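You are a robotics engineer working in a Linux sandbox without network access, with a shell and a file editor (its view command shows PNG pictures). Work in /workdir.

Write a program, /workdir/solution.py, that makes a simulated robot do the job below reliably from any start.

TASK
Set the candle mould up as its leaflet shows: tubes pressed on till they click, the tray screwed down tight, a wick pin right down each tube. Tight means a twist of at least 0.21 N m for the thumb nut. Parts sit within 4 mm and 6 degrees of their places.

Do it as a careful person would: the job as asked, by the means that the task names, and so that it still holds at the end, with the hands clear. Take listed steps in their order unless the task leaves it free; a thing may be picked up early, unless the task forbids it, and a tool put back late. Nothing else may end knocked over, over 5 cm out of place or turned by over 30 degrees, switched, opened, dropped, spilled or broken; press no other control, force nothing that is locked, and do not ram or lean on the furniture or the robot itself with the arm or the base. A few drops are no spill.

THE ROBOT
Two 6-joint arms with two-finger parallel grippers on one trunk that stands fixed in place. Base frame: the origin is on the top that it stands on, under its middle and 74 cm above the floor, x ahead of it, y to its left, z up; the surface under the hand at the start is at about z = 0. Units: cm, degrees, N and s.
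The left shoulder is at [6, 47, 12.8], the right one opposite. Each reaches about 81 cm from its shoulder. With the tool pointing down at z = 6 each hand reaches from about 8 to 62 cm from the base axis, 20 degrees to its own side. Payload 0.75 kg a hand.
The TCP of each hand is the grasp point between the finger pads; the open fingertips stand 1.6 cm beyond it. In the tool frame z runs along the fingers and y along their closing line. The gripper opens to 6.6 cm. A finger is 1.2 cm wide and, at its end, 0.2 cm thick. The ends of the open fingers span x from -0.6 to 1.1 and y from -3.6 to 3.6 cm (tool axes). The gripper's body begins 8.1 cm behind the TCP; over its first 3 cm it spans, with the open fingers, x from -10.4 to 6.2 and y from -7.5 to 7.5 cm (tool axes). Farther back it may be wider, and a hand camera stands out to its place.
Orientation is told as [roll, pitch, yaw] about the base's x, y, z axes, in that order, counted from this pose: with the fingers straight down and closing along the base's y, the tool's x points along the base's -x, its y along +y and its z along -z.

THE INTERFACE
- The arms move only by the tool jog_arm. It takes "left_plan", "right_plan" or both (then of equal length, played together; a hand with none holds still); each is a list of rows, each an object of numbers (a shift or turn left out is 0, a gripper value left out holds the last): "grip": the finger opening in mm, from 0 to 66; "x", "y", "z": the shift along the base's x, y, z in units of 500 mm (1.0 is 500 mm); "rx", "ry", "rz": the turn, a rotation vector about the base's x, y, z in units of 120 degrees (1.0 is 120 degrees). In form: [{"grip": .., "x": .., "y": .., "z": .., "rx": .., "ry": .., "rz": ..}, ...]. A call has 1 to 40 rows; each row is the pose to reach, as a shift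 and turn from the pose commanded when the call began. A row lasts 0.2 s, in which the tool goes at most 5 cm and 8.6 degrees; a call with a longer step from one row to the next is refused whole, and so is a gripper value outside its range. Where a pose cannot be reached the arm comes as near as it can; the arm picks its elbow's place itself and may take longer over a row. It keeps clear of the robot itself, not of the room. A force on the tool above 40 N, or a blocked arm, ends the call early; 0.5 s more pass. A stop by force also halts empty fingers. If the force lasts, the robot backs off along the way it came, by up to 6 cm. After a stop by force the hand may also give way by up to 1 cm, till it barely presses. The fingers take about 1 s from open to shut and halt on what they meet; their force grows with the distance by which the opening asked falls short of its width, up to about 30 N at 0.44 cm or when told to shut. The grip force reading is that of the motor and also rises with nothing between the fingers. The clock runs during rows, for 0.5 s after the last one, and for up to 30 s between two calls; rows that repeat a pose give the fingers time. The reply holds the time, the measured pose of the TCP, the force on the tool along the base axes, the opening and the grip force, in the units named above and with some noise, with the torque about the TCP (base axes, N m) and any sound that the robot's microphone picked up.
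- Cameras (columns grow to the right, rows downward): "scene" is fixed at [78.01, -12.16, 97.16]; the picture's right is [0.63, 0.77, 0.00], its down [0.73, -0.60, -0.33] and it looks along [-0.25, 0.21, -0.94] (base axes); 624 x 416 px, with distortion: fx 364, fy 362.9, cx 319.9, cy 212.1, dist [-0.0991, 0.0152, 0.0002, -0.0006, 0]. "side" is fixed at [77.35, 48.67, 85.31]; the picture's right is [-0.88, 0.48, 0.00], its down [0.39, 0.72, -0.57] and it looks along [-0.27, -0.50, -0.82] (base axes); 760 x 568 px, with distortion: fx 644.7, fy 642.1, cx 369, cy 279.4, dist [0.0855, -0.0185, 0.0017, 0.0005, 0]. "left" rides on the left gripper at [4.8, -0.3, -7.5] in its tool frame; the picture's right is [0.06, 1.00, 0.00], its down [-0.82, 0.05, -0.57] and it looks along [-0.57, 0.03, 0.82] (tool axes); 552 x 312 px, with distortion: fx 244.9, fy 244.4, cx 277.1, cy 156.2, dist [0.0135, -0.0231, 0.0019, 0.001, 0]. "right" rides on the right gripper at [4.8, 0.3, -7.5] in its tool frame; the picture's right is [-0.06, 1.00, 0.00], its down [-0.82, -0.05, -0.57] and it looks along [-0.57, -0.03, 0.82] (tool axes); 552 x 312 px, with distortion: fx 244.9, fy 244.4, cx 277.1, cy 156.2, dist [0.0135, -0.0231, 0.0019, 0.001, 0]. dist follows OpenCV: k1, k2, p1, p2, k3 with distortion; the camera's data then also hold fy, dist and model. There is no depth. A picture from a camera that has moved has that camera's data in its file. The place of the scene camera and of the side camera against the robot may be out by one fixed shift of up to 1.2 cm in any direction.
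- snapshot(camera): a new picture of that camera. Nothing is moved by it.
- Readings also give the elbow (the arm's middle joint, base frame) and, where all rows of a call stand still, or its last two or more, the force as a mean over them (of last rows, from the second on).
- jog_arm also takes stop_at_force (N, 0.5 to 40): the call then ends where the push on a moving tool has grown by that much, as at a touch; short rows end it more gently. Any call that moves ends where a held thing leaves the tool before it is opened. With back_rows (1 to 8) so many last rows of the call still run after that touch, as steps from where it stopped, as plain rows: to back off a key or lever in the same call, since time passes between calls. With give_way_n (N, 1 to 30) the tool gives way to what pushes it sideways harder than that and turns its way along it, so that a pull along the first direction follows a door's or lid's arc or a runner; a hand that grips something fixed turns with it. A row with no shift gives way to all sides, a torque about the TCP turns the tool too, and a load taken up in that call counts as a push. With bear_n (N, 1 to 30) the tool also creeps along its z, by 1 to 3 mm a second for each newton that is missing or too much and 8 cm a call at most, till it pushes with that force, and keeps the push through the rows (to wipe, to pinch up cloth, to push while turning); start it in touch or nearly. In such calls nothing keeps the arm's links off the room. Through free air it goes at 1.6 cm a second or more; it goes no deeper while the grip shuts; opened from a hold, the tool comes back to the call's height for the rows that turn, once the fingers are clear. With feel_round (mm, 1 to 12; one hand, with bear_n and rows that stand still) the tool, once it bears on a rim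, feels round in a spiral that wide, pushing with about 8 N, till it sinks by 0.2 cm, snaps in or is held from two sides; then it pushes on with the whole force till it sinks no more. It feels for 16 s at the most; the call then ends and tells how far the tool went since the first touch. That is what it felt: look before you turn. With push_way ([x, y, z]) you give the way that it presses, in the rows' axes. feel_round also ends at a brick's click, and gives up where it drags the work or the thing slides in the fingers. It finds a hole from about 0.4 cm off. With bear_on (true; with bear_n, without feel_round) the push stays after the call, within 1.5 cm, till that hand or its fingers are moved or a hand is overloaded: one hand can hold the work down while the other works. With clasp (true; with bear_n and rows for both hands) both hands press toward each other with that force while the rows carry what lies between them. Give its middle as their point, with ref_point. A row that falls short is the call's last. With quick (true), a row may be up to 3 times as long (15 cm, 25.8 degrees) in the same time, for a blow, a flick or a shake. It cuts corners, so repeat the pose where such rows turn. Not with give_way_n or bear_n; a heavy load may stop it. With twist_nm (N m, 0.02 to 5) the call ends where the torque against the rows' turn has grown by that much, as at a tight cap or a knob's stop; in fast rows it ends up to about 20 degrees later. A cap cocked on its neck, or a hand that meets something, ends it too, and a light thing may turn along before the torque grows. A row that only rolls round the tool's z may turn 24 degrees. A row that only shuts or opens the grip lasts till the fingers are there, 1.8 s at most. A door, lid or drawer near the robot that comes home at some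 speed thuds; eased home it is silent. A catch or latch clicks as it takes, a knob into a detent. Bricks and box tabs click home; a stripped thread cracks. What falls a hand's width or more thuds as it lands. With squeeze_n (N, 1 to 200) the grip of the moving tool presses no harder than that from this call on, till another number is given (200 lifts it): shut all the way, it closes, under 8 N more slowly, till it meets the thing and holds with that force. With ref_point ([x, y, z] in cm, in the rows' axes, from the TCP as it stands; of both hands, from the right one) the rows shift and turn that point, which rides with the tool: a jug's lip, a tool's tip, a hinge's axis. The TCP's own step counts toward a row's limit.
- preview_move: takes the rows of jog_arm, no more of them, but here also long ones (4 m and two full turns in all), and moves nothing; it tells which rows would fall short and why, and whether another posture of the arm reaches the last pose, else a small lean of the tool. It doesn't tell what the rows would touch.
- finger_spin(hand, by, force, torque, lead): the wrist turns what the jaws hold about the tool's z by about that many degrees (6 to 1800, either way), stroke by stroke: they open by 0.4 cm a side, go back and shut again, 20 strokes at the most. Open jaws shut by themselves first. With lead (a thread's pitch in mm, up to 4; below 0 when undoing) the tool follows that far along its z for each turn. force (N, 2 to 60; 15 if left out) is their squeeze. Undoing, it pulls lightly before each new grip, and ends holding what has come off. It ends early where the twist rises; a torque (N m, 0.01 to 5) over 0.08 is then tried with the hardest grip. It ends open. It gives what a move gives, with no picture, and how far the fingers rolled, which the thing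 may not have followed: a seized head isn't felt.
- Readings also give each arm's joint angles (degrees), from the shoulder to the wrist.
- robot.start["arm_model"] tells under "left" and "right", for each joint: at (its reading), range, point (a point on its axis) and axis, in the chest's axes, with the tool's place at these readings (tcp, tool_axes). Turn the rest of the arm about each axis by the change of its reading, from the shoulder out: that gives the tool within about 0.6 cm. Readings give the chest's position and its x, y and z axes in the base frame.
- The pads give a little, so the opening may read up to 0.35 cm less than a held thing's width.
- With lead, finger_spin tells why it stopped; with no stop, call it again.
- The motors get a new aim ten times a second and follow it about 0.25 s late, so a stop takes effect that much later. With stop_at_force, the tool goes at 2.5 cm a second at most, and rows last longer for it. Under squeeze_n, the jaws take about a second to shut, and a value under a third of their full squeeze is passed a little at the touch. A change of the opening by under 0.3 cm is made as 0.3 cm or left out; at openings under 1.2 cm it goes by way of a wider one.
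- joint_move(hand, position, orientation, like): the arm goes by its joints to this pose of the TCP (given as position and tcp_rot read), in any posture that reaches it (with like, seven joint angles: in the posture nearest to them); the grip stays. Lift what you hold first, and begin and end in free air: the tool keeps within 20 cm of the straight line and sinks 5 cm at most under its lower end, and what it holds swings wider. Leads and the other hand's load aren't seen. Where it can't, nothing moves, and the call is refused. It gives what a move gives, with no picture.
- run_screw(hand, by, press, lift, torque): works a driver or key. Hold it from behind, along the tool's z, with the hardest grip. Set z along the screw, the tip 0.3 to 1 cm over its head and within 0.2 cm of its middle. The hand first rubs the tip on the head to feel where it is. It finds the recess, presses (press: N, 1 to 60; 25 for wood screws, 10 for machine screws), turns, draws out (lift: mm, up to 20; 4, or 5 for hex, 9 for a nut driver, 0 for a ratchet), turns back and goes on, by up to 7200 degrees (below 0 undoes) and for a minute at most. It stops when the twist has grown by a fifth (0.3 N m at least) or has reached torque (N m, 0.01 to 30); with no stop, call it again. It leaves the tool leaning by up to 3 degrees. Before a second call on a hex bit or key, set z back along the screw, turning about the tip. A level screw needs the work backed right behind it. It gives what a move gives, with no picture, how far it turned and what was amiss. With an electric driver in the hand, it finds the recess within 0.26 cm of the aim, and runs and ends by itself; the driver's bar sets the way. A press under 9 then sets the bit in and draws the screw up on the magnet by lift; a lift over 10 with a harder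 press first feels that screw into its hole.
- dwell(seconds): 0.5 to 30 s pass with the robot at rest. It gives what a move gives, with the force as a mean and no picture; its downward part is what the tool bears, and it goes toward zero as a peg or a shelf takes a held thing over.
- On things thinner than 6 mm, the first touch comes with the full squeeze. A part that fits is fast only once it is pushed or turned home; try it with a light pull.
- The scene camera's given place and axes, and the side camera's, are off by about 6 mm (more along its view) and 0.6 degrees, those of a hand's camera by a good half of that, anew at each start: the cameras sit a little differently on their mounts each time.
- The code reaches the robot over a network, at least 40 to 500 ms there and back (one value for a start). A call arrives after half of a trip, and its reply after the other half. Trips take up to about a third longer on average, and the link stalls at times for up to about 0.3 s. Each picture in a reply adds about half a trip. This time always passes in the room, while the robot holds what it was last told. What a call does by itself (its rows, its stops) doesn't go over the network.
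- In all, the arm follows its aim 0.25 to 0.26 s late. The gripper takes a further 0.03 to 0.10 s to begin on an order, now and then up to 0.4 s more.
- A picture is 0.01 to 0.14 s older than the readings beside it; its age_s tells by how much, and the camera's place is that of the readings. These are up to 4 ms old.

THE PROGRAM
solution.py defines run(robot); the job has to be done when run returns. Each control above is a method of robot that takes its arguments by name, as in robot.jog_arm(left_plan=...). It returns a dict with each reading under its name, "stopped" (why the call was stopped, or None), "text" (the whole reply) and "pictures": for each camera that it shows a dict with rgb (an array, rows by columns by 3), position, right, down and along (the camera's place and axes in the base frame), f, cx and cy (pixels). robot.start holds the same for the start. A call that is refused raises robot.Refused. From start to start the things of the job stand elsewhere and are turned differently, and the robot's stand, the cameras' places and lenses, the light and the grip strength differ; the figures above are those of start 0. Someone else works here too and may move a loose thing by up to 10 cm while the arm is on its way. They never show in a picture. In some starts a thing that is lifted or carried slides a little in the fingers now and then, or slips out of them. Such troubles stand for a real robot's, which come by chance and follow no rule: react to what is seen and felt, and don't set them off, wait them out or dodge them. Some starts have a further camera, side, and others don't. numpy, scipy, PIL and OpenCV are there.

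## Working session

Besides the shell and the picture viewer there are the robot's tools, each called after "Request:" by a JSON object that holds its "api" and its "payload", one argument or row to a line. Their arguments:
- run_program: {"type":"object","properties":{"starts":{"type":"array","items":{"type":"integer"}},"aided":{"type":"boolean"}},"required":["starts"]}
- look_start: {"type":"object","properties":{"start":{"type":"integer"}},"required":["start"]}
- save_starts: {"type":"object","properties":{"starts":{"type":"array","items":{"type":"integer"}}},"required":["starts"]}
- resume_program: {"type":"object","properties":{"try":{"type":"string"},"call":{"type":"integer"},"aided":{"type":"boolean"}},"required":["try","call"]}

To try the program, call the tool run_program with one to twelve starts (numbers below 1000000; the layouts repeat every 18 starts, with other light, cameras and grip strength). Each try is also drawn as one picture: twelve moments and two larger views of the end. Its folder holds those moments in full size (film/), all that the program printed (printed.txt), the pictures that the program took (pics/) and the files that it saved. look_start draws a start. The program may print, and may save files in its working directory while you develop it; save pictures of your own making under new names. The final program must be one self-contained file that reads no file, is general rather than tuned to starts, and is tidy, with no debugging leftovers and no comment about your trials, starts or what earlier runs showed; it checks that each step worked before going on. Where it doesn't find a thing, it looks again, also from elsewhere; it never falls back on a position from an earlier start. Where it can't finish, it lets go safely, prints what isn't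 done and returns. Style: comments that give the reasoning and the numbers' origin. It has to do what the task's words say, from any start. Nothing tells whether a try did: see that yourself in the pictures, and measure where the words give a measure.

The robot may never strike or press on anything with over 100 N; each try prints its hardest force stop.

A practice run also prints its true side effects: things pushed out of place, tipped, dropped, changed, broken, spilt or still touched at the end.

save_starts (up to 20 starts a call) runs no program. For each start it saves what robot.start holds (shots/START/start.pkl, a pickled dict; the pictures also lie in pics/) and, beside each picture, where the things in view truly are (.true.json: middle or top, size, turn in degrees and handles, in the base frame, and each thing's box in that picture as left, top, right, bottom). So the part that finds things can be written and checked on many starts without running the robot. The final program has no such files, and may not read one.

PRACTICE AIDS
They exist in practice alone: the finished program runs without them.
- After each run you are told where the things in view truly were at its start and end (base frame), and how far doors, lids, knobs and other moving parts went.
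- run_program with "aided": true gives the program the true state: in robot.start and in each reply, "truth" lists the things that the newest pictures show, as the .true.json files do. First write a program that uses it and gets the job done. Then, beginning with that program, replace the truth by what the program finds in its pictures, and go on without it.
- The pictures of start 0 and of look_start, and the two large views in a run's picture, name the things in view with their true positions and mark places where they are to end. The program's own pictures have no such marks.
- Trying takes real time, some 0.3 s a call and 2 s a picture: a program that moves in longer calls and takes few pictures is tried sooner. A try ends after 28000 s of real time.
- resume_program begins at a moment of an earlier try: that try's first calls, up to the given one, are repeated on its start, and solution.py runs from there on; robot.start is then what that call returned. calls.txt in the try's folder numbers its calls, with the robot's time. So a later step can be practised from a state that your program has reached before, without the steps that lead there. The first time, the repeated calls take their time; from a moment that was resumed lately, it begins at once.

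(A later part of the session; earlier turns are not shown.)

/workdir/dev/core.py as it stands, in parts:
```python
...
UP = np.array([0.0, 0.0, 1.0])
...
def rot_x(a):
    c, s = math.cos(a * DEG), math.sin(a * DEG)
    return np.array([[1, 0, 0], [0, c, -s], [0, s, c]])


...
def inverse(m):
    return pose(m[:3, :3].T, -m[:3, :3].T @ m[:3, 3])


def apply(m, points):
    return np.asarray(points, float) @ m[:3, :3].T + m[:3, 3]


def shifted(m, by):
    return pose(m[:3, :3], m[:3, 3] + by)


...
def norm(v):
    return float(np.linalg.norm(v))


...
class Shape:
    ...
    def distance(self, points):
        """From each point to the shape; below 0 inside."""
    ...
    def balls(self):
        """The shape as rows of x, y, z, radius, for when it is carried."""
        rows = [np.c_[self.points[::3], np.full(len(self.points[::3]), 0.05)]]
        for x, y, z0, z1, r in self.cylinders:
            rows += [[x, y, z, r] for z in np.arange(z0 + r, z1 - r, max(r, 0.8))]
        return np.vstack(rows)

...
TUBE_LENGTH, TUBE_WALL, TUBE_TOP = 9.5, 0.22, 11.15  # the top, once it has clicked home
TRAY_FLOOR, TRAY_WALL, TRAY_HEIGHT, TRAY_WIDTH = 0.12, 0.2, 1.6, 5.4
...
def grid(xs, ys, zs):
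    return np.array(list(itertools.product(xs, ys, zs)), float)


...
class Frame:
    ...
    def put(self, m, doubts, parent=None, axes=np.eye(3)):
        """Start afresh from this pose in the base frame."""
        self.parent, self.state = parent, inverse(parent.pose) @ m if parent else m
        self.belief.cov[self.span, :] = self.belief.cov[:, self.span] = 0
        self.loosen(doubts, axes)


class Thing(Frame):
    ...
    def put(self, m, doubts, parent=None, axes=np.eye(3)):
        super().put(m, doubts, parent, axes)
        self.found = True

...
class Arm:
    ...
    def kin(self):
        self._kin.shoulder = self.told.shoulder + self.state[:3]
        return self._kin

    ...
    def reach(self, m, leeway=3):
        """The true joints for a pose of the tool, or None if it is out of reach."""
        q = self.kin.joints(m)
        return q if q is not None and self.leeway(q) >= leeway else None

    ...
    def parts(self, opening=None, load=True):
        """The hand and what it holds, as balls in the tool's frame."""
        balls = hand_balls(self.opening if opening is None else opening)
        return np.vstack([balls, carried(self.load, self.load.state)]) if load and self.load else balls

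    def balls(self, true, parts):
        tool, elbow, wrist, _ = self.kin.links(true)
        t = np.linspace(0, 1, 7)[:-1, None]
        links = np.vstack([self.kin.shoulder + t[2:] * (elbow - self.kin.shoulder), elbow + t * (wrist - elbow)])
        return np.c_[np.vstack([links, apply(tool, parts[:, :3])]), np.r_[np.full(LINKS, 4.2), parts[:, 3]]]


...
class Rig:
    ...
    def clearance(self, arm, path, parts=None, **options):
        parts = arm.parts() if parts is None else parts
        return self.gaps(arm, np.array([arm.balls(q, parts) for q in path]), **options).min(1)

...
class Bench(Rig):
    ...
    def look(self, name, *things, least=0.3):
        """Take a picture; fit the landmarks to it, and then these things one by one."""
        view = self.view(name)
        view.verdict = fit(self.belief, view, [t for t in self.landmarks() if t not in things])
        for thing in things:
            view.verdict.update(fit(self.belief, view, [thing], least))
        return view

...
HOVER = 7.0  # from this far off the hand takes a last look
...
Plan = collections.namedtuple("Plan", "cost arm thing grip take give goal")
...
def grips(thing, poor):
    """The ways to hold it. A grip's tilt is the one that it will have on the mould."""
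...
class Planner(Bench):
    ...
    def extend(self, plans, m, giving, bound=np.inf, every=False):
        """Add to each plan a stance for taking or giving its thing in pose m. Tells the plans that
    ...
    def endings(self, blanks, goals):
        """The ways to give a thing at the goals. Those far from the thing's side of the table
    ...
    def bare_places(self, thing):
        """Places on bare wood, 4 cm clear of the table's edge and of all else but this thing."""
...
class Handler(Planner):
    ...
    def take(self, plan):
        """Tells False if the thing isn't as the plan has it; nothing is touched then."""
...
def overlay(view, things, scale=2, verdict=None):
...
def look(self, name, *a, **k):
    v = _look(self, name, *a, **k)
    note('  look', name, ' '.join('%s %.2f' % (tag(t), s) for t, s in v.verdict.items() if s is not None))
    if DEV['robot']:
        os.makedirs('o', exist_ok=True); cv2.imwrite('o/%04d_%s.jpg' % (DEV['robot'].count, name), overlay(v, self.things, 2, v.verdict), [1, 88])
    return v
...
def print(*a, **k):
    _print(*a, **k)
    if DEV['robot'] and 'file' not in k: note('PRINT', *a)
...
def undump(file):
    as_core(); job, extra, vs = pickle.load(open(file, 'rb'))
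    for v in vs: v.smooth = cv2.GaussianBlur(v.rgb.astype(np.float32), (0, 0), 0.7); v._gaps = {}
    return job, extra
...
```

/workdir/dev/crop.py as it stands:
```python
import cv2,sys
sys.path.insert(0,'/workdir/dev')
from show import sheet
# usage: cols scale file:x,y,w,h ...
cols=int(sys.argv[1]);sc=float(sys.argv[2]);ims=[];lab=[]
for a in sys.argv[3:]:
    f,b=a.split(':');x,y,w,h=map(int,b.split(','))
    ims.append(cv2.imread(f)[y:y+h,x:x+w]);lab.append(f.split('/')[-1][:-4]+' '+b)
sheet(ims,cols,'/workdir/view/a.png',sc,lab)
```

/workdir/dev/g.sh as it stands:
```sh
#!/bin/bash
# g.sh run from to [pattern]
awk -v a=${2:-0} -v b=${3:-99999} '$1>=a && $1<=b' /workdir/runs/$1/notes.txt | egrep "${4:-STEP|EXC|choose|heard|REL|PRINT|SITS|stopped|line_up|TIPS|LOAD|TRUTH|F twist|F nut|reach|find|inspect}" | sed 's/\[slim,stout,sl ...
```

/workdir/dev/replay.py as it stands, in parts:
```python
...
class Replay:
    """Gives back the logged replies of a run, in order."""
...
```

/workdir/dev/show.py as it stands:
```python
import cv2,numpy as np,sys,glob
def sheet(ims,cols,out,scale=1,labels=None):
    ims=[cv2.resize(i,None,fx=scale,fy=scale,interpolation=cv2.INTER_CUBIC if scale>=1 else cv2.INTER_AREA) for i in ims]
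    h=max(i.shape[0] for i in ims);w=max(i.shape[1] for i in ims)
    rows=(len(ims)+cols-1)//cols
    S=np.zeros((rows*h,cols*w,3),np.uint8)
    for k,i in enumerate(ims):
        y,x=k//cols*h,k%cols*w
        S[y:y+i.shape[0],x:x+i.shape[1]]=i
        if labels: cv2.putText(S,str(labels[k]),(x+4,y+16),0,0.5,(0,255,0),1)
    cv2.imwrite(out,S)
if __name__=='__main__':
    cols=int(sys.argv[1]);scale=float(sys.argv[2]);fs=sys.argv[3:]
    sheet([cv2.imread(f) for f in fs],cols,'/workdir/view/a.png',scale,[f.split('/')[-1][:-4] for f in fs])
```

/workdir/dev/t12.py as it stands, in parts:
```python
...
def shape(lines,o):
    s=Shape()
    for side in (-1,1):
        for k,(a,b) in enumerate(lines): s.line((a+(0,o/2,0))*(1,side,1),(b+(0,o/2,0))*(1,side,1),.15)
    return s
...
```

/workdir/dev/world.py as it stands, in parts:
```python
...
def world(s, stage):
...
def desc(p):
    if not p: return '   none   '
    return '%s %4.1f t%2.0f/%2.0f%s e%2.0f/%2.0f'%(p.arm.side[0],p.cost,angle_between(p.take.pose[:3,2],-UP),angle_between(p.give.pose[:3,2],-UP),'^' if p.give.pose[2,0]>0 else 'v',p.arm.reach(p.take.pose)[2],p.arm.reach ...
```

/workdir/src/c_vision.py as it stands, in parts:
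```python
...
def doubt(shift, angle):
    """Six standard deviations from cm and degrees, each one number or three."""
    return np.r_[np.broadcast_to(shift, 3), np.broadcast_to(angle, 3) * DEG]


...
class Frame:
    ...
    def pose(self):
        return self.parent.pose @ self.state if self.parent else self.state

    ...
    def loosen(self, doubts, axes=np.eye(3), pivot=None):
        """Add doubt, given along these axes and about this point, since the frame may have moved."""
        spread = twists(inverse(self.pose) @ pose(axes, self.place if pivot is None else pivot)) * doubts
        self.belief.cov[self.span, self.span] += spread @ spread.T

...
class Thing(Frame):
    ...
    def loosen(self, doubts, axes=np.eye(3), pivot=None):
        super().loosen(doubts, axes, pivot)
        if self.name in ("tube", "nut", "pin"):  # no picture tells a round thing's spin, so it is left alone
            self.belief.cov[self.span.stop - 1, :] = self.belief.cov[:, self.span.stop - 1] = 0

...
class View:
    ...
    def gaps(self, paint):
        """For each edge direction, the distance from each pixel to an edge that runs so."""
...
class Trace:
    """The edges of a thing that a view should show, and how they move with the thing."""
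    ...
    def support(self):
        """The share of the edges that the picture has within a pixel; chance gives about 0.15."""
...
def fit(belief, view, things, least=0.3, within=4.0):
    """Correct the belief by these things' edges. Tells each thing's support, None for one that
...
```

```bash
cd /workdir/dev; cat > t47.py <<'EOF'
from replay import *
j,_=undump('/tmp/s50.pk'); j.robot=Replay('041_start50',41)
arm=j.arms['right']; th=arm.load
v=j.look('right'); a=overlay(v,[th],3)
print(Trace(v,th).support(),Trace(v,th).weight)
th.loosen(doubt((0.3, 0.03, 0.3), (0.7, 4, 0.7)), arm.pose[:3, :3], arm.pose[:3, 3])
print(fit(j.belief,v,[th],0.0)); b=overlay(v,[th],3)
g=v.gaps('steel'); print(g.shape)
e=cv2.resize(((g.min(0)<0.8)*255).astype(np.uint8),None,fx=3,fy=3,interpolation=0)
p=cv2.resize((v.paint('steel')*255).astype(np.uint8),None,fx=3,fy=3) if hasattr(v,'paint') else e
c=lambda im: im[:560,600:1100] if im.ndim==3 else cv2.cvtColor(im[:560,600:1100],cv2.COLOR_GRAY2BGR)
cv2.imwrite('../view/a.png',cv2.resize(np.hstack([c(a),c(b),c(e)]),None,fx=.75,fy=.75,interpolation=cv2.INTER_AREA))
EOF
python3 t47.py; sed -n '/^class View/,/^class Trace/p' ../src/c_vision.py; sed -n '/^PAINTS/,/^class View/p' ../src/c_vision.py
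```

```text
   0   look right tubeB 0.69
0.37142857142857144 35.0
{<core.Thing object at 0x7f2bfb46a710>: 0.4185047880223414}
(8, 312, 552)
class View:
    WAYS = 8  # edge directions that are told apart

    def __init__(self, picture, camera):
        self.camera, self.pose, self.rgb = camera, camera.pose, np.asarray(picture["rgb"])
        self.smooth = cv2.GaussianBlur(self.rgb.astype(np.float32), (0, 0), 0.7)
        self.size = np.array(self.rgb.shape[1::-1])
        self.focal = np.array([picture["f"], picture.get("fy", picture["f"])], float)
        self.centre = np.array([picture["cx"], picture["cy"]], float)
        self.lens = np.array(picture.get("dist", np.zeros(5)), float)
        self.covered = np.zeros(self.rgb.shape[:2], np.uint8)  # by the camera's own fingers
        self.blind, self.explained = self.covered.copy(), self.covered.copy()
        self.hiders, self.balls = [], np.zeros((0, 4))  # things as they stood; the arms
        self._gaps, self._nearness, self._paints = {}, {}, {}

    @property
    def eye(self):
        return self.pose[:3, 3]

    def project(self, points):
        """Pixels of points in the base frame; far outside the picture, the lens model is cut off."""
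        c = (np.asarray(points, float) - self.eye) @ self.pose[:3, :3]
        x, y = np.moveaxis((c[..., :2] / c[..., 2:].clip(0.01)).clip(-1.5, 1.5), -1, 0)
        k1, k2, p1, p2, k3 = self.lens
        r = x * x + y * y
        bend = 1 + r.clip(0, 2) * (k1 + r.clip(0, 2) * (k2 + r.clip(0, 2) * k3))
        return self.centre + self.focal * np.stack(
            [x * bend + 2 * p1 * x * y + p2 * (r + 2 * x * x),
             y * bend + 2 * p2 * x * y + p1 * (r + 2 * y * y)], -1)

    def shows(self, points, but=None, hiders=True):
        """Which points are in the picture and not behind a finger, an arm or a thing."""
        uv = self.project(points)
        ok = ((uv > 4) & (uv < self.size - 5)).all(1) & ((points - self.eye) @ self.pose[:3, 2] > 2)
        ok[ok] = self.covered[uv[ok, 1].astype(int), uv[ok, 0].astype(int)] == 0
        if len(self.balls) and ok.any():
            rays, out = points[ok] - self.eye, self.balls[:, :3] - self.eye
            far = np.linalg.norm(rays, axis=1, keepdims=True)
            along = rays / far @ out.T
            inside = self.balls[:, 3] ** 2 - (out * out).sum(1) + along ** 2
            ok[ok] = ~((inside > 0) & (along > 0) & (along - np.sqrt(inside.clip(0)) < far)).any(1)
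        for thing, back in self.hiders if hiders else ():
            if thing is not but and ok.any():
                ok[ok] = ~thing.shape.hides(apply(back, points[ok]), apply(back, self.eye), 0.03)
        return ok

    def way(self, normals):
        angle = np.arctan2(normals[..., 1], normals[..., 0])
        return np.round(angle * self.WAYS / math.pi).astype(int) % self.WAYS

    def likeness(self, paint):
        """For each pixel, how like that paint it is: 1 on its line of colours."""
        if None not in self._paints:
            log = np.log(self.smooth + 8)
            colours = np.dstack([log[..., 0] - log[..., 1], log[..., 2] - log[..., 1], log[..., 1]])
            some = colours[::4, ::4].reshape(-1, 3)
            usual = (0.27, -0.5, 5.1)  # bare wood under middling light
            wood = some[(np.abs(some - usual) < (0.16, 0.17, 0.5)).all(1)]
            self._paints[None] = (colours - np.float32(np.median(wood, 0) if len(wood) > 200 else usual))
        if paint not in self._paints:
            scale, best = np.float32((0.06, 0.07, 0.18)), np.inf
            line = np.float32(PAINTS[paint]) / scale
            for a, b in zip(line, line[1:]):
                off = self._paints[None] / scale - a
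                off -= (off @ (b - a) / ((b - a) @ (b - a))).clip(0, 1)[..., None] * (b - a)
                best = np.minimum(best, np.einsum("ijk,ijk->ij", off, off))
            self._paints[paint] = np.exp(-best / 2)
        return self._paints[paint]

    def painted(self, paint, uv):
        """The odds, 0 to 1, that these pixels have that paint and not that of what lies under."""
        if (paint,) not in self._paints:
            odds = self.likeness(paint) / (0.03 + sum(map(self.likeness, {paint, "wood", "slate"})))
            odds[[0, -1]] = odds[:, [0, -1]] = 0
            self._paints[paint,] = odds
        u, v = np.moveaxis((uv + 0.5).astype(np.int32).clip(0, self.size - 1), -1, 0)
        return self._paints[paint,][v, u] * (self.blind[v, u] == 0)

    def relief(self, paint):
        """The picture in which edges are sought, as logarithms, so that shade doesn't weaken
        them. Steel has bright streaks that mimic an outline, so there hue counts far more."""
        shiny = paint == "steel"
        if shiny not in self._paints:
            log = np.log(self.smooth + 25)
            grey = log.mean(2, keepdims=True)
            self._paints[shiny] = 0.25 * grey + 2.5 * (log - grey) if shiny else log
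        return self._paints[shiny]

    def gaps(self, paint):
        """For each edge direction, the distance from each pixel to an edge that runs so."""
        shiny = paint == "steel"
        if shiny not in self._gaps:
            dx, dy = (cv2.Sobel(self.relief(paint), cv2.CV_32F, *d, scale=1 / 8) for d in ((1, 0), (0, 1)))
            xx, yy, xy = (dx * dx).sum(2), (dy * dy).sum(2), (dx * dy).sum(2)
            angle = np.arctan2(2 * xy, xx - yy) / 2
            strength = 1000 * np.sqrt(np.hypot(xx - yy, 2 * xy))  # per mille a pixel
            grain = float(np.clip(2.2 * np.median(strength), 20, 40))
            strength *= 1 - 0.7 * cv2.erode((2 * self.likeness("wood")).clip(0, 1), np.ones((5, 5)))
            edges = cv2.Canny((strength * np.cos(angle)).astype(np.int16),
                              (strength * np.sin(angle)).astype(np.int16),
                              grain, 2 * grain, L2gradient=True) > 0
            edges &= self.explained == 0
            gaps, half = [], self.WAYS / 2
            for k in range(self.WAYS):
                off = np.abs((angle * self.WAYS / math.pi - k + half) % self.WAYS - half)
                gaps.append(cv2.distanceTransform((~(edges & (off < 0.9))).astype(np.uint8), cv2.DIST_L2, 3))
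            self._gaps[shiny] = np.minimum(gaps, 50)
        return self._gaps[shiny]

    def leftovers(self):
        """This view without the arms, and without the edges of things that are already found."""
        rest = copy.copy(self)
        rest.blind, rest.explained, rest._gaps, rest._nearness = self.covered.copy(), 0 * self.covered, {}, {}
        depths = (self.balls[:, :3] - self.eye) @ self.pose[:3, 2]
        for uv, ball, depth in zip(self.project(self.balls[:, :3]), self.balls, depths):
            if depth > 5:
                cv2.circle(rest.blind, uv.astype(int).tolist(), int(self.focal[0] * ball[3] / depth), 1, -1)
        for thing, _ in self.hiders:
            trace = Trace(self, thing)
            half = trace.normals[:, ::-1] * (1, -1) * trace.lengths[:, None] / 2
            strokes = np.round(np.stack([trace.uv - half, trace.uv + half], 1)).astype(np.int32)
            cv2.polylines(rest.explained, list(strokes), False, 1, 2)
            if thing.name == "leaflet":  # it shows pictures of the very parts
                sheet = apply(thing.pose, grid(*np.linspace(*thing.shape.boxes[0], 16).T))
                sheet = sheet[(sheet - self.eye) @ self.pose[:3, 2] > 1]
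                if len(sheet):
                    cv2.fillPoly(rest.blind, [cv2.convexHull(self.project(sheet).astype(np.int32))], 1)
        rest.explained |= rest.blind
        return rest

    def nearness(self, paint, blur, ways, uv):
        """About 1 on an edge of that direction and 0 on average, so clutter doesn't attract."""
        key = paint == "steel", blur
        if key not in self._nearness:
            near = np.exp(-0.5 * (self.gaps(paint) / blur) ** 2)
            wide = (int(6 * blur) + 9,) * 2
            near = np.array([n - 0.7 * cv2.blur(n, wide) for n in near])
            near[:, [0, -1]] = near[:, :, [0, -1]] = 0  # for what lies outside the picture
            self._nearness[key] = near.ravel()
        u = (uv[..., 0] + 0.5).astype(np.int32).clip(0, self.size[0] - 1)
        v = (uv[..., 1] + 0.5).astype(np.int32).clip(0, self.size[1] - 1)
        return self._nearness[key][(ways * self.size[1] + v) * self.size[0] + u]

    def crossings(self, paint, uv, normals):
        """Offsets and contrasts of the four clearest edges within 5 pixels along each normal.
        These are taken from the plain picture, as logarithms would draw them to the dark side."""
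        steps = np.arange(-6, 6.1, 0.5)
        profile = 0
        for aside in (-1, 0, 1):
            at = (uv + aside * normals[:, ::-1] * (1, -1))[:, None] + steps[:, None] * normals[:, None]
            profile = profile + cv2.remap(self.smooth, at.astype(np.float32), None, cv2.INTER_CUBIC,
                                          borderMode=cv2.BORDER_REPLICATE) / 3
        light = cv2.blur(profile, (9, 1))[:, 1:-1].clip(0) + 25
        change = profile[:, 2:] - profile[:, :-2]
        if paint == "steel":
            change = 2 * change - 1.4 * light * (change / light).mean(2, keepdims=True)
        slope, light = np.linalg.norm(change, axis=2), light.mean(2)[:, 1:-1]
        a, b, c = slope[:, :-2], slope[:, 1:-1], slope[:, 2:]
        peak = (b > a) & (b >= c)
        offsets = steps[2:-2] + peak * 0.25 * (a - c) / (a - 2 * b + c).clip(None, -1e-6)
        contrast = peak * b / light
        best = np.argsort(-contrast, 1)[:, :4]
        return np.take_along_axis(offsets, best, 1), np.take_along_axis(contrast, best, 1)


class Trace:
PAINTS = {
    "wood": [(0.0, 0.0, -0.4), (0.0, 0.01, 0.1)],
    "slate": [(-0.3, 0.39, -0.8), (-0.3, 0.42, -0.3)],
    "green": [(-0.35, 0.2, -0.85), (-0.37, 0.25, -0.4)],
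    "paper": [(-0.16, 0.28, -0.3), (-0.17, 0.32, 0.25)],
    "steel": [(-0.06, 0.12, -0.7), (-0.13, 0.23, -0.3), (-0.19, 0.33, 0.15), (-0.25, 0.42, 0.5)],
    "copper": [(0.36, -0.22, -0.9), (0.29, -0.14, -0.3), (0.22, -0.12, 0.05), (0.06, 0.0, 0.25)],
    "brass": [(0.13, -0.48, -0.9), (0.06, -0.32, -0.2), (-0.04, -0.24, 0.2), (-0.2, -0.05, 0.42)],
    "black": [(-0.16, 0.3, -1.9), (-0.16, 0.3, -0.85)]}


class View:
```

View /workdir/view/a.png

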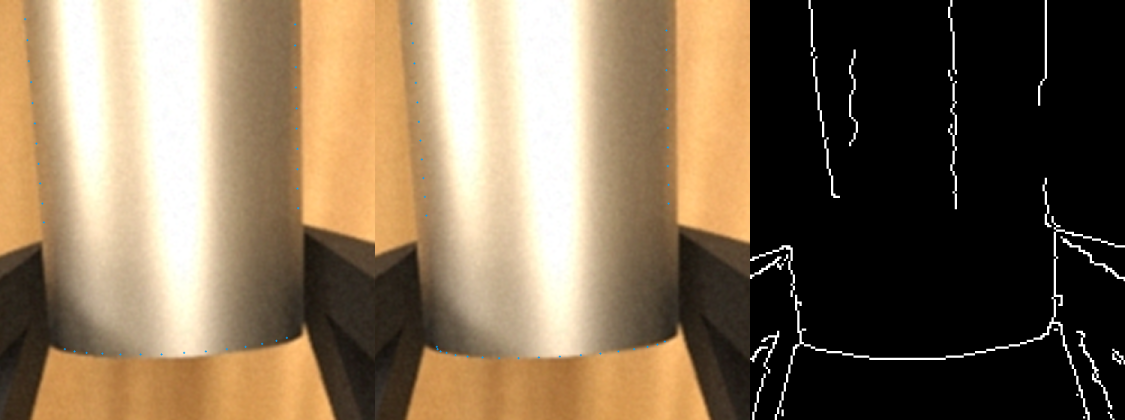

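```bash
cd /workdir/dev; cat > t48.py <<'EOF'
from replay import *
from world import desc
core.note=lambda *a: None
j,_=undump('/workdir/runs/041_start40/c0289.ck')
th=[t for t in j.tubes if t.found and not t.parent][0]
L,R=j.arms['left'],j.arms['right']
print('tube',th.place,'leaflet',j.leaflet.place, 'q',L.true,R.true)
blanks=[Plan(g.cost,a,th,g,None,None,None) for a in (L,R) for g in grips(th,False)+grips(th,True)]
t=time.time(); E=j.endings(blanks,[j.seats[3]]); print(time.time()-t)
for a in (L,R): print(a.side,[('%.1f'%p.cost) for p in E if p.arm is a][:8])
bp=j.bare_places(th); print(len(bp))
for p in bp:
    if -30<p[1]<25:
        m=pose(None,p+TUBE_LENGTH/2*UP)
        l=j.extend([e for e in E if e.arm is L],m,False)[:1]; r=j.extend([b for b in blanks if b.arm is R],m,True,8)[:1]
        print(p[:2],'L',desc(l[0]) if l else None,'R %.1f'%r[0].cost if r else None)
p=j.extend([e for e in E if e.arm is L],th.pose,False)[0]
q=L.reach(shifted(p.take.pose,HOVER*p.take.way),0); print(q,j.clearance(L,[q]),p.take.way)
b=L.balls(q,L.parts()); g=j.gaps(L,b); print(np.c_[b,g][np.argsort(g)[:4]])
EOF
python3 t48.py
```

```text
tube [ 31.09 -24.92   4.75] leaflet [36.27 11.55 -0.01] q [ 24.3   36.81  66.93  56.39  73.48 115.21] [-10.18 -25.04  90.03   0.04  80.02   0.08]
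1.8648605346679688
left ['0.5', '0.6', '0.7', '0.7', '0.8', '0.9', '1.0', '1.0']
right []
58
[ 26. -25.] L None R 0.2
[ 31. -25.] L l 19.0 t85/85v e58/111 R 0.2
[ 36. -25.] L None R 0.2
[ 41. -25.] L None R 0.2
[ 66. -15.] L None R 0.6
[ 66. -10.] L None R 0.9
[  77.11   55.94   36.98  -45.38   32.77 -128.35] [0.25] [0. 0. 1.]
[[ 19.2   -9.73  22.92   3.8    0.25]
 [ 15.88   4.86  23.67   4.2    0.4 ]
 [ 21.44 -12.58  21.23   3.4    0.46]
 [ 18.1   -4.88  23.16   4.2    0.51]]
```

```bash
cd /workdir/dev; cat > t49.py <<'EOF'
from world import *
core=sys.modules['core']; core.note=lambda *a: None
for s in range(int(sys.argv[1]),18,2):
    t0=time.time(); j=world(s,-1); L,R=j.arms['left'],j.arms['right']
    for t in j.tubes: t.found=False
    th=j.tubes[0]; th.put(pose(rot_x(90),(60,-40,1.4)),doubt(.01,.01))
    far=max(j.seats,key=lambda p:p.pose[1,3]); near=min(j.seats,key=lambda p:p.pose[1,3])
    blanks=[Plan(g.cost,a,th,g,None,None,None) for a in (L,R) for g in grips(th,False)+grips(th,True)]
    def best(E,a): return min([p.cost for p in E if p.arm is a]+[99])
    E0=j.endings(blanks,[far])
    for seat,t in zip([p for p in j.seats if p.kind=='stout'],(j.tubes[1],j.tubes[3])): t.put(seat.pose,doubt(.01,.01),j.foot)
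    E=j.endings(blanks,[far]); EL=[e for e in E if e.arm is L]; BR=[b for b in blanks if b.arm is R]
    def relay(m):
        l=j.extend(EL,m,False,15)[:1]; r=l and j.extend(BR,m,True,15)[:1]
        return l[0].cost+r[0].cost if r else 99
    plug=relay(shifted(near.pose,.85*UP))
    j.tubes[2].put(near.pose,doubt(.01,.01),j.foot)
    places=grid(np.arange(36,67,2.5),np.arange(-20,21,2.5),[0])
    room=np.min([o.shape.distance(apply(inverse(o.pose),places+UP)) for o in j.things if o.found and o is not th],0)
    c=sorted((relay(pose(None,p+TUBE_LENGTH/2*UP)),r,*p[:2]) for p,r in zip(places,room) if r>2.5 and max(norm(p-a.kin.shoulder) for a in (L,R))<79)
    tray=min(relay(j.tray.pose@pose(None,(x,0,TRAY_FLOOR+TUBE_LENGTH/2))) for x in (-8,-4,0,4,8))
    print('%2d far %s direct empty %.1f stouts %.1f | plug %.1f tray %.1f table'%(s,far.pose[:2,3].round(),best(E0,R),best(E,R),plug,tray),[tuple(np.round(x,1).tolist()) for x in c[:2]],sum(x[0]<12 for x in c),'%.0fs'%(time.time()-t0),flush=True)
EOF
(python3 t49.py 0 > /tmp/a0 2>&1 &  python3 t49.py 1 > /tmp/a1 2>&1; wait); sort -n /tmp/a0 /tmp/a1
```

```text
 0 far [42. 13.] direct empty 0.9 stouts 6.2 | plug 6.9 tray 6.0 table [(6.6, 3.7, 48.5, 5.0), (7.6, 3.4, 48.5, 0.0)] 10 14s
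 1 far [45. 14.] direct empty 2.2 stouts 8.2 | plug 7.2 tray 11.1 table [(1.2, 2.8, 36.0, 5.0), (1.7, 3.1, 36.0, 7.5)] 22 21s
 2 far [45.  7.] direct empty 5.9 stouts 7.6 | plug 2.1 tray 4.2 table [(1.9, 3.7, 36.0, -2.5), (2.4, 3.4, 36.0, -5.0)] 23 22s
 3 far [34. 13.] direct empty 0.6 stouts 2.4 | plug 1.2 tray 1.4 table [(1.3, 3.1, 43.5, 5.0), (1.4, 2.7, 43.5, 2.5)] 47 13s
 4 far [46. 13.] direct empty 2.8 stouts 8.5 | plug 6.3 tray 11.0 table [(8.5, 2.6, 38.5, 17.5), (10.3, 2.6, 56.0, 5.0)] 5 17s
 5 far [46.  9.] direct empty 4.8 stouts 99.0 | plug 7.6 tray 12.6 table [(3.9, 2.9, 41.0, -2.5), (4.5, 2.8, 41.0, 0.0)] 13 17s
 6 far [46. 14.] direct empty 4.0 stouts 8.9 | plug 2.6 tray 4.6 table [(3.9, 2.6, 38.5, 5.0), (4.9, 2.9, 38.5, 7.5)] 13 16s
 7 far [46.  7.] direct empty 3.9 stouts 5.7 | plug 3.8 tray 5.7 table [(2.5, 3.6, 38.5, -2.5), (2.7, 3.3, 38.5, -5.0)] 13 17s
 8 far [55.  9.] direct empty 8.9 stouts 99.0 | plug 8.6 tray 99.0 table [(2.5, 4.6, 43.5, -5.0), (2.9, 5.2, 46.0, -5.0)] 35 26s
 9 far [45. 13.] direct empty 1.7 stouts 6.7 | plug 3.0 tray 3.9 table [(1.6, 3.3, 36.0, 10.0), (1.7, 3.7, 36.0, 7.5)] 35 19s
10 far [45.  7.] direct empty 2.1 stouts 3.2 | plug 4.8 tray 3.6 table [(3.5, 2.9, 38.5, 2.5), (3.8, 2.6, 38.5, -2.5)] 14 21s
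11 far [45. 13.] direct empty 4.5 stouts 7.2 | plug 1.8 tray 3.3 table [(2.5, 2.6, 36.0, 2.5), (2.9, 2.8, 36.0, 5.0)] 20 17s
12 far [47.  8.] direct empty 3.1 stouts 5.1 | plug 3.3 tray 8.9 table [(1.3, 3.4, 36.0, -2.5), (1.5, 3.2, 36.0, 0.0)] 29 18s
13 far [47. 13.] direct empty 2.9 stouts 12.6 | plug 8.6 tray 14.0 table [(99.0, 2.5, 41.0, -10.0), (99.0, 2.6, 51.0, -12.5)] 0 11s
14 far [45. 15.] direct empty 99.0 stouts 99.0 | plug 1.9 tray 4.0 table [(2.6, 2.7, 38.5, -10.0), (3.4, 3.0, 36.0, 0.0)] 25 17s
15 far [41. 14.] direct empty 1.0 stouts 99.0 | plug 7.5 tray 10.2 table [(1.7, 3.1, 36.0, 5.0), (1.8, 3.1, 36.0, 7.5)] 16 28s
16 far [45. 13.] direct empty 1.3 stouts 8.9 | plug 6.9 tray 10.3 table [(1.5, 3.3, 36.0, 10.0), (1.6, 3.6, 36.0, 7.5)] 25 19s
17 far [44.  4.] direct empty 3.4 stouts 5.0 | plug 5.0 tray 3.8 table [(6.5, 3.0, 63.5, 0.0), (7.7, 3.1, 51.0, 2.5)] 8 12s
```

```bash
cd /workdir; for r in 42 48 51 52; do echo == $r; grep -n -B7 'PRINT Trouble' runs/041_start$r/notes.txt | grep -v 'choose \[\]\|> shed\|CHECKP' | sed 's/  */ /g; s/\[@[^>]*\]\] /G /' | cut -c1-200; done
```

```text
== 42
660- 688 settle left [43.25 27.8 2.76]/52 0.15 -> 0.14 (2.3s)
661- 689 settle left [43.61 27.73 2.05]/52 0.15 -> 0.12 (0.0s)
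662- 690 grip left 0 -> open 2.86 6.55 (1.6s)
663- 692 look left foot 0.70 pinB 0.86
664- 692 LOAD nut slid 1 moved [ 0.07 0.02 -0.2 ] [ 0.49 -0.31 -0.41] open 2.86 t 1485
665- 692 > bring left [43. -6.73 13.02]/180
666- 695 travel right [-10. -25. 90. 0. 80. 0.] -> None (11.0s)
667: 695 PRINT Trouble: no clear way for the left arm
== 48
272- 215 grip right 0 -> open 6.60 0.19 (2.2s)
273- 217 look right foot 0.86
274- 217 LOAD tray slid 1 moved [0.09 0.02 0.05] [ 0.79 -2.38 0.73] open 0.19 t 408
275- 217 > bring right [44.48 -0.13 11.17]/180
276- 220 travel left [-10. -25. 90. 0. 80. 0.] -> None (10.8s)
277- 222 < jog_arm {} stopped in row 3 (right hand): the force on the tool passed its limit at 40 N (the readings are from after the stop); the commanded pose is now the measured one
278- 224 < jog_arm {} stopped in row 4 (right hand): the force on the tool passed its limit at 40 N (the readings are from after the stop); the commanded pose is now the measured one
279: 224 PRINT Trouble: the right arm was stopped on its way
== 51
580- 615 choose [nut,nut,nut] G True -> Plan(15.2 left nut take 4.0 [55.34 29.03 2.9 ]/52 give 8.5 [48.37 -4.65 14.2 ]/50) goal @[-13.1 0. 13. ] (5.5s)
581- 615 choose [nut,nut,nut] G -> Plan(15.2 left nut take 4.0 [55.34 29.03 2.9 ]/52 give 8.5 [48.37 -4.65 14.2 ]/50) goal @[-13.1 0. 13. ] (11.3s)
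582- 615 > take Plan(15.2 left nut take 4.0 [55.34 29.03 2.9 ]/52 give 8.5 [48.37 -4.65 14.2 ]/50) goal @[-13.1 0. 13. ]
583- 618 travel left [ -3.7 45.7 63.7 49.8 89.8 -121.6] -> None (20.5s)
584- 619 look left foot 0.64 tray 0.59 tubeB 0.63 pinB 0.91
585- 619 inspect left nut -> nut (0.9s)
586- 621 look left foot 0.63 tray 0.68 tubeB 0.57 pinB 1.00 nut 0.09
587: 621 PRINT Trouble: the nut has moved
== 52
564- 516 height nut @[13.1 0. 13. ] -> 0.80 (0.0s)
565- 517 < jog_arm {'bear_n': 3, 'feel_round': 3, 'push_way': [0, 0, -1]} the left tool went since the first touch: [-0.32, -0.01, -0.26]
566- 518 look right tray 0.67 pinB 0.91
567- 519 look left foot 0.69 tray 0.86
568- 519 LOAD nut slid 0.4 moved [-0. 0.01 -0.03] [ 0.16 -0.66 -0.19] open 2.64 t 920
569- 519 TIPS [-0.09 0.2 0.56] tilt [ 1.13 -1.36]
570- 519 height nut @[13.1 0. 13. ] -> 0.56 (0.0s)
571: 520 PRINT Trouble: the nut doesn't go into its place
572- 520 > recover
573- 521 > put_down left [59.35 27.99 1.74]/175
574- 521 > bring left [59.35 27.99 1.74]/175
575: 521 PRINT Trouble: the nut can't be put in place as it is held
576- 521 > put_down left [59.35 27.99 1.74]/175
577- 521 > bring left [59.35 27.99 1.74]/175
578: 521 PRINT Trouble: the nut can't be put in place as it is held
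```

```bash
cd /workdir; cat src/e_find.py
```

```text
# ---------------------------------------------------------------------------------------------
# Finding things: every way of lying is tried at every place, in all pictures at once; the best
# guesses are then fitted, and one is believed only if the pictures have most of its edges.
# ---------------------------------------------------------------------------------------------
TABLE = (14, 78, -64, 64)  # x and y from, to: what the two arms can reach in front of them


def ground(rig, thing, places, margin=0.0):
    """The height of what a thing would rest on at these places; NaN under the leaflet."""
    height = np.zeros(len(places))
    for under in rig.things:
        if under.found and under is not thing and under.shape.boxes and not isinstance(under.parent, Arm):
            x, y, z = apply(inverse(under.pose), places).T
            corner = under.shape.boxes[0][1]
            if under.name == "leaflet":  # its flap reaches 20 cm back
                height[(np.abs(x) < corner[0] + 1) & (0 < y) & (np.hypot(y, z) < 21)] = np.nan
            elif not thing.shape.boxes:
                over = (np.abs(x) < corner[0] - margin) & (np.abs(y) < corner[1] - margin)
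                height = np.maximum(height, over * (under.place[2] + corner[2]))
    return height


def rest(rig, thing):
    """A loose thing touches the ground somewhere, which tells its distance better than its size."""
    points = apply(thing.pose, thing.shape.points)
    gaps = points[:, 2] - ground(rig, thing, points * (1, 1, 0), 0.3)
    gaps = np.where(gaps > -0.5, gaps, points[:, 2])  # beside a board, not in it
    if gaps.min() < 0.5 and not thing.shape.boxes and not thing.parent:
        rig.belief.learn(thing.shifts(points[gaps.argmin()])[2:], [-gaps.min()], [0.06])


def sweep(rig, views, thing, poses, region, step):
    """Scores and poses of the best places. Over a tile a thing's outline keeps its looks."""
    side, paint, guesses = 12 if len(views) > 1 else 20, thing.shape.paint, []
    tile = grid(np.arange(0, side, step), np.arange(0, side, step), [0])
    for x, y in itertools.product(*(np.arange(a, b - 1, side) + side / 2 for a, b in (region[:2], region[2:]))):
        offsets = tile - tile.mean(0)
        offsets[:, 2] = ground(rig, thing, offsets + (x, y, 0))
        offsets = offsets[np.isfinite(offsets[:, 2])]
        scores = np.zeros((len(poses), len(offsets)))
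        for view in views:
            middle = apply(poses[0], thing.middle) + (x, y, 0)
            depth, at = (middle - view.eye) @ view.pose[:3, 2], view.project(middle + offsets)
            if depth < 8 or not ((at > -20) & (at < view.size + 20)).all(1).any():
                continue
            moves = (at - view.project(middle)).astype(np.float32)[:, None]
            blur = min((1.2, 2.5, 5), key=lambda b: abs(b - 0.7 * step * view.focal[0] / depth))
            for score, m in zip(scores, poses):
                trace = Trace(view, thing, shifted(m, (x, y, 0)))
                if trace.weight > 3:
                    pick = np.searchsorted(np.cumsum(trace.weights), (np.arange(48) + 0.5) / 48 * trace.weight)
                    score += view.nearness(paint, blur, view.way(trace.normals[pick]),
                                           trace.uv[pick].astype(np.float32) + moves).mean(1)
                    for sign, spots in zip((0.8, -0.8), trace.spots()):
                        at = view.project(spots[::len(spots) // 24 + 1]).astype(np.float32) + moves
                        score += sign * view.painted(paint, at).sum(1) / max(1, at.shape[1])
        for k in np.argsort(-scores, axis=None)[:100]:
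            which, where = divmod(k, len(offsets))
            guesses.append((scores[which, where], shifted(poses[which], offsets[where] + (x, y, 0))))
    kept = []
    for score, m in sorted(guesses, key=lambda g: -g[0])[:600]:  # of near guesses, two unlike ones
        close = [other for _, other in kept if norm(other[:3, 3] - m[:3, 3]) < 0.7 * thing.radius + 0.8]
        if len(close) < 2 and all(apart(m, other) > (1.2, 0) or apart(m, other)[1] > 20 for other in close):
            kept.append((score, m))
    return [m for score, m in kept if score > 0.3 * kept[0][0]]


def backing(views, thing):
    """How well the views bear a thing out where it is thought to be, 0 to 1."""
    traces = [t for view in views for t in gather(view, [thing])[0]]
    weights = np.sqrt([t.weight for t in traces])
    return weights @ [t.support() * (0.4 + 0.6 * t.colour()) for t in traces] / (weights.sum() + 1)


def clash(a, b):
    """Whether thing a lies deeper in b than the fits can err, or is b again. A tube may stand round a peg."""
    points = apply(inverse(b.pose) @ a.pose, np.vstack([a.shape.spots, a.middle]))
    return b.shape.distance(points).min() < -0.5 or a.name == b.name and norm(points[-1] - b.middle) < 1.7


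def upside_down(thing):
    return thing.name == "nut" and bool(thing.pose[2, 2] < -0.5)


def ways_of_lying(thing):
    """Groups of poses over the origin, the doubt about such a guess, and the search's step."""
    def round_about(yaws, tilt=0, x=0.0, z=0.0):
        return [pose(rot_z(yaw)) @ pose(rot_y(tilt), (x, 0, z)) for yaw in yaws]

    if thing.name == "leaflet":  # it leans back, toward the robot
        return ([[m @ pose(rot_x(-LEAFLET_LEAN)) for m in round_about(range(54, 127, 3))]],
                doubt((5, 5, 0.01), (1.5, 0.01, 3)), 0.8)
    if thing.name == "tube":  # on its side or on end
        return ([round_about(range(0, 180, 6), 90, z=TUBE_RADIUS[thing.kind]), round_about([0], z=TUBE_LENGTH / 2)],
                doubt((5, 5, 0.2), (3, 3, 5)), 0.5)
    if thing.name == "nut":  # flat, either way up; leaning on a board's edge, or on its rim
        leans = ((15, 1.0), (42, 1.25), (90, 1.5), (155, 1.35))  # the tilt, and the middle's height
        return ([round_about([0], tilt, z=NUT_HEIGHT / 2) for tilt in (0, 180)]
                + [[m for tilt, z in leans for m in round_about(range(0, 360, 30), tilt, z=z)]],
                doubt((5, 5, 0.3), 8), 0.4)
    if thing.name == "pin":  # on its tip and its head, or still in its block
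        return ([round_about(range(0, 360, 4), 87, -PIN_LENGTH / 2, 0.15), round_about([0])],
                doubt((5, 5, 0.2), (3, 3, 4)), 0.4)
    yaws = range(0, 360 if thing.name == "pin board" else 180, 6 if "board" in thing.name else 4)
    if thing.name == "foot" and thing.pose[:3, 3].any():  # its seats keep their ends
        yaws = np.arange(-88, 90, 4) + heading(thing.pose[:, 0])
    return [round_about(yaws)], doubt((5, 5, 0.005), (0.01, 0.01, 3)), 0.6


def find(rig, views, wanted, region, least):
    """Look for these things, which are of one name, and put down those that show."""
    for view in views:
        view.hiders = [(thing, None) for thing in rig.things if thing.found and not thing.parent in wanted]
        gather(view, [])
    views = sorted(views, key=lambda view: view.eye[2] / view.focal[0])
    bare, saved, tried = [view.leftovers() for view in views], rig.belief.save(), []

    def try_at(thing, m):
        thing.put(m, ways_of_lying(thing)[1])
        for view in views:
            fit(rig.belief, view, [thing], least=0.35, within=0.4)
        rest(rig, thing)

    for thing in {thing.kind: thing for thing in wanted}.values():
        groups, _, step = ways_of_lying(thing)
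        for poses in groups:
            for m in sweep(rig, bare, thing, poses, region, step)[:3 + (len(wanted) if len(poses) > 1 else 0)]:
                try_at(thing, m)
                tried.append((backing(views, thing) * (1 - 0.15 * upside_down(thing)), thing.kind, thing.pose))
                rig.belief.restore(saved)
                thing.found = False
    # A slim tube's outline fits the bright part of a stout one, but not the other way round.
    for support, kind, m in sorted(tried, key=lambda t: -t[0] * (1.2 if t[1] == "stout" else 1)):
        for thing in [t for t in wanted if t.kind == kind and not t.found and support > least][:1]:
            thing.put(m, ways_of_lying(thing)[1])
            thing.found = not any(clash(thing, other) or clash(other, thing) for other in rig.things
                                  if other.found and thing not in (other, other.parent))
            if thing.found:
                try_at(thing, m)
    return tried
```

```bash
cd /workdir; W=170 dev/g.sh 041_start52 440 520 'take|grip|LOAD|TIPS|height|line_up|went|inspect' | grep -v 'TIPS' | head -50; python3 dev/crop.py 3 0.6 runs/041_start51/o/0621_left.jpg:300,100,600,500 runs/041_start52/o/0518_right.jpg:300,50,600,500 runs/041_start52/o/0519_left.jpg:250,50,600,500
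```

```text
 441 LOAD nut slid 0.1 moved [ 0. 0. -0.] [ 0.23 -0.27 -0.05] open 2.64 t 788
 448 LOAD nut slid 0.1 moved [ 0.01 0. -0.01] [ 0.15 -0.24 -0.05] open 2.64 t 797
 455 LOAD nut slid 0.1 moved [-0. -0. 0.] [ 0.17 -0. 0.02] open 2.64 t 806
 462 LOAD nut slid 0.1 moved [-0. -0. 0.] [0.1 0.05 0.02] open 2.64 t 814
 462 line_up left [right,left] @[13.1 0. 13. ] 1.20 -> 0.02 (64.0s)
 465 LOAD nut slid 0.4 moved [ 0.01 0. -0.07] [ 0.26 -3.45 -0.9 ] open 2.64 t 818
 465 height nut @[13.1 0. 13. ] -> 0.95 (0.0s)
 466 < jog_arm {'bear_n': 3, 'feel_round': 3, 'push_way': [0, 0, -1]} the left tool went since the first touch: [-0.26, -0.02, -0.41] | stopped in row 3 (left hand): it s
 468 LOAD nut slid 0.4 moved [ 0.02 0.01 -0.16] [ 0.41 -1.68 -0.39] open 2.64 t 828
 468 height nut @[13.1 0. 13. ] -> 0.58 (0.0s)
 476 LOAD nut slid 1 moved [ 0. -0.02 -0. ] [1.08 1.07 0.5 ] open 2.64 t 851
 485 LOAD nut slid 0.1 moved [ 0.03 -0.01 -0.05] [0.41 0.02 0.07] open 2.64 t 863
 492 LOAD nut slid 0.1 moved [ 0.02 -0.01 -0.02] [ 0.29 -0.03 0.04] open 2.64 t 872
 499 LOAD nut slid 0.1 moved [ 0.01 -0. -0.01] [0.24 0.16 0.09] open 2.64 t 880
 506 LOAD nut slid 0.1 moved [ 0.01 -0. -0. ] [0.18 0.05 0.05] open 2.64 t 889
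 513 LOAD nut slid 0.1 moved [-0. -0. -0.01] [0.17 0.03 0.04] open 2.64 t 898
 513 line_up left [right,left] @[13.1 0. 13. ] 1.20 -> 0.02 (64.4s)
 516 LOAD nut slid 0.4 moved [-0. 0. 0.01] [ 0.22 -0.3 -0.06] open 2.64 t 901
 516 height nut @[13.1 0. 13. ] -> 0.80 (0.0s)
 517 < jog_arm {'bear_n': 3, 'feel_round': 3, 'push_way': [0, 0, -1]} the left tool went since the first touch: [-0.32, -0.01, -0.26]
 519 LOAD nut slid 0.4 moved [-0. 0.01 -0.03] [ 0.16 -0.66 -0.19] open 2.64 t 920
 519 height nut @[13.1 0. 13. ] -> 0.56 (0.0s)
```

View /workdir/view/a.png

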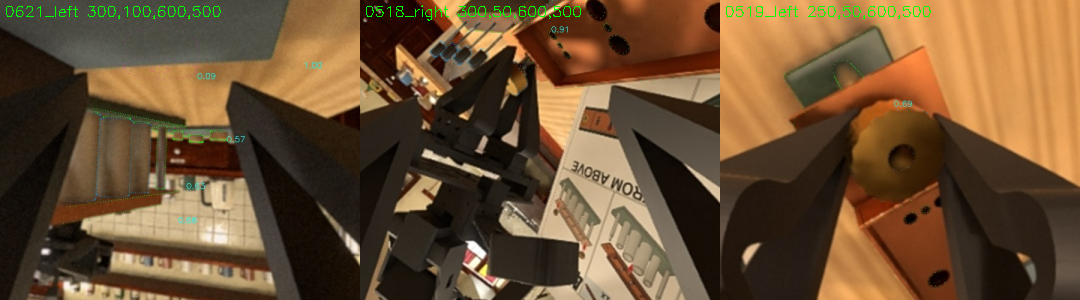

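```bash
cd /workdir; grep -n 'STEP' runs/041_start52/notes.txt | cut -c1-60 | tr '\n' ';'; W=170 dev/g.sh 041_start52 300 440 '> take|grip|LOAD|height|line_up|went|inspect|look left' | awk '/take.*nut/{f=1} f' | grep -v 'slid 0.1\|look left' | head -24; W=200 dev/g.sh 041_start52 521 640 '> take|grip|height|line_up|went|inspect|SITS|shed' | head -20
```

```text
2:   0 STEP the parts aren't found;29:  31 STEP not all tubes are on;93:  87 STEP not all tubes are on;151: 137 STEP not all tubes are on;209: 180 STEP a tube hasn't clicked;228: 201 STEP not all tubes are on;292: 253 STEP a tube hasn't clicked;309: 269 STEP the tray isn't on;381: 336 STEP not both nuts are on;587: 527 STEP not both nuts are on;679: 596 STEP a nut isn't tight;764: 783 STEP not both nuts are on;833: 835 STEP a nut isn't tight;914:1017 STEP not all wick pins are in;1014:1114 STEP not all wick pins are in;1113:1203 STEP not all wick pins are in;1193:1272 STEP not all wick pins are in; 341 > take Plan(2.8 left nut take 2.7 [59.36 27.98 2.97]/15 give 0.0 [44.94 18.06 14.26]/10) goal @[13.1 0. 13. ]
 345 inspect left nut -> nut (0.9s)
 350 grip left 0 -> open 2.83 6.60 (1.9s)
 352 LOAD nut slid 1 moved [-0.01 0. -0.03] [ 0.52 -0.37 -0.09] open 2.83 t 642
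 359 LOAD nut slid 1 moved [ 0.02 0.03 -0.03] [-0.15 0.09 0.03] open 2.83 t 653
 363 line_up left [right,left] @[13.1 0. 13. ] 1.20 -> 0.03 (7.2s)
 366 LOAD nut slid 0.4 moved [ 0.01 -0. -0.02] [ 0.02 0.08 -0. ] open 2.83 t 660
 366 height nut @[13.1 0. 13. ] -> 1.01 (0.0s)
 384 line_up left [right,left] @[13.1 0. 13. ] 1.20 -> 0.03 (20.6s)
 387 LOAD nut slid 0.4 moved [ 0.01 -0.01 -0.01] [ 0.06 0.16 -0.01] open 2.83 t 685
 387 height nut @[13.1 0. 13. ] -> 1.00 (0.0s)
 388 < jog_arm {'bear_n': 3, 'feel_round': 3, 'push_way': [0, 0, -1]} the left tool went since the first touch: [0.44, 0.4, -0.42]
 390 LOAD nut slid 0.4 moved [ 0.16 0.05 -0.44] [ 2.19 -6.63 -0.41] open 2.83 t 703
 390 height nut @[13.1 0. 13. ] -> inf (0.0s)
 397 LOAD nut slid 1 moved [-0.02 0.02 0.06] [ 0.31 -1.94 -0.11] open 2.83 t 715
 413 line_up left [right,left] @[13.1 0. 13. ] 1.20 -> 0.03 (27.7s)
 416 LOAD nut slid 0.4 moved [ 0.01 0. -0.01] [ 0.04 -0.1 -0.01] open 2.83 t 739
 416 height nut @[13.1 0. 13. ] -> 0.91 (0.0s)
 417 < jog_arm {'bear_n': 3, 'feel_round': 3, 'push_way': [0, 0, -1]} the left tool went since the first touch: [0.42, -0.19, -0.7]
 419 LOAD nut slid 0.4 moved [ 0.05 0.07 -0.64] [ 9.35 -4.29 -0.42] open 2.64 t 757
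 419 height nut @[13.1 0. 13. ] -> 0.84 (0.0s)
 426 LOAD nut slid 1 moved [ 0.01 0. -0.05] [ 1.58 -0.78 -0.08] open 2.64 t 769
 521 > shed left
 526 grip left 4.00 -> open 4.03 6.60 (1.3s)
 527 > shed left
 527 > shed right
 527 > shed right
 534 > take Plan(0.5 left nut take 0.5 [41.36 49.78 3.71]/3 give 0.0 [44.95 18.59 14.13]/0) goal @[13.1 0. 13. ]
 538 inspect left nut -> nut (0.9s)
 538 > take Plan(2.4 left nut take 2.3 [40.79 49.62 2.05]/6 give 0.0 [44.97 18.76 14.15]/10) goal @[13.1 0. 13. ]
 541 inspect left nut -> nut (0.8s)
 546 grip left 0 -> open 2.86 6.60 (1.8s)
 572 line_up left [right,left] @[13.1 0. 13. ] 1.20 -> 0.02 (32.4s)
 575 height nut @[13.1 0. 13. ] -> 0.84 (0.0s)
 586 line_up left [right,left] @[13.1 0. 13. ] 1.20 -> 0.02 (8.5s)
 589 height nut @[13.1 0. 13. ] -> 0.84 (0.0s)
 590 < jog_arm {'bear_n': 3, 'feel_round': 3, 'push_way': [0, 0, -1]} the left tool went since the first touch: [-0.27, 0.14, -0.93] | stopped in row 3 (left hand): it sank and bears again, or is held
 592 height nut @[13.1 0. 13. ] -> -0.12 (0.0s)
 593 grip left 4.00 -> open 4.03 6.60 (2.7s)
 596 SITS True
 628 grip left 0 -> open 2.88 6.60 (2.5s)
 636 grip left 0 -> open 2.83 6.60 (2.7s)
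```

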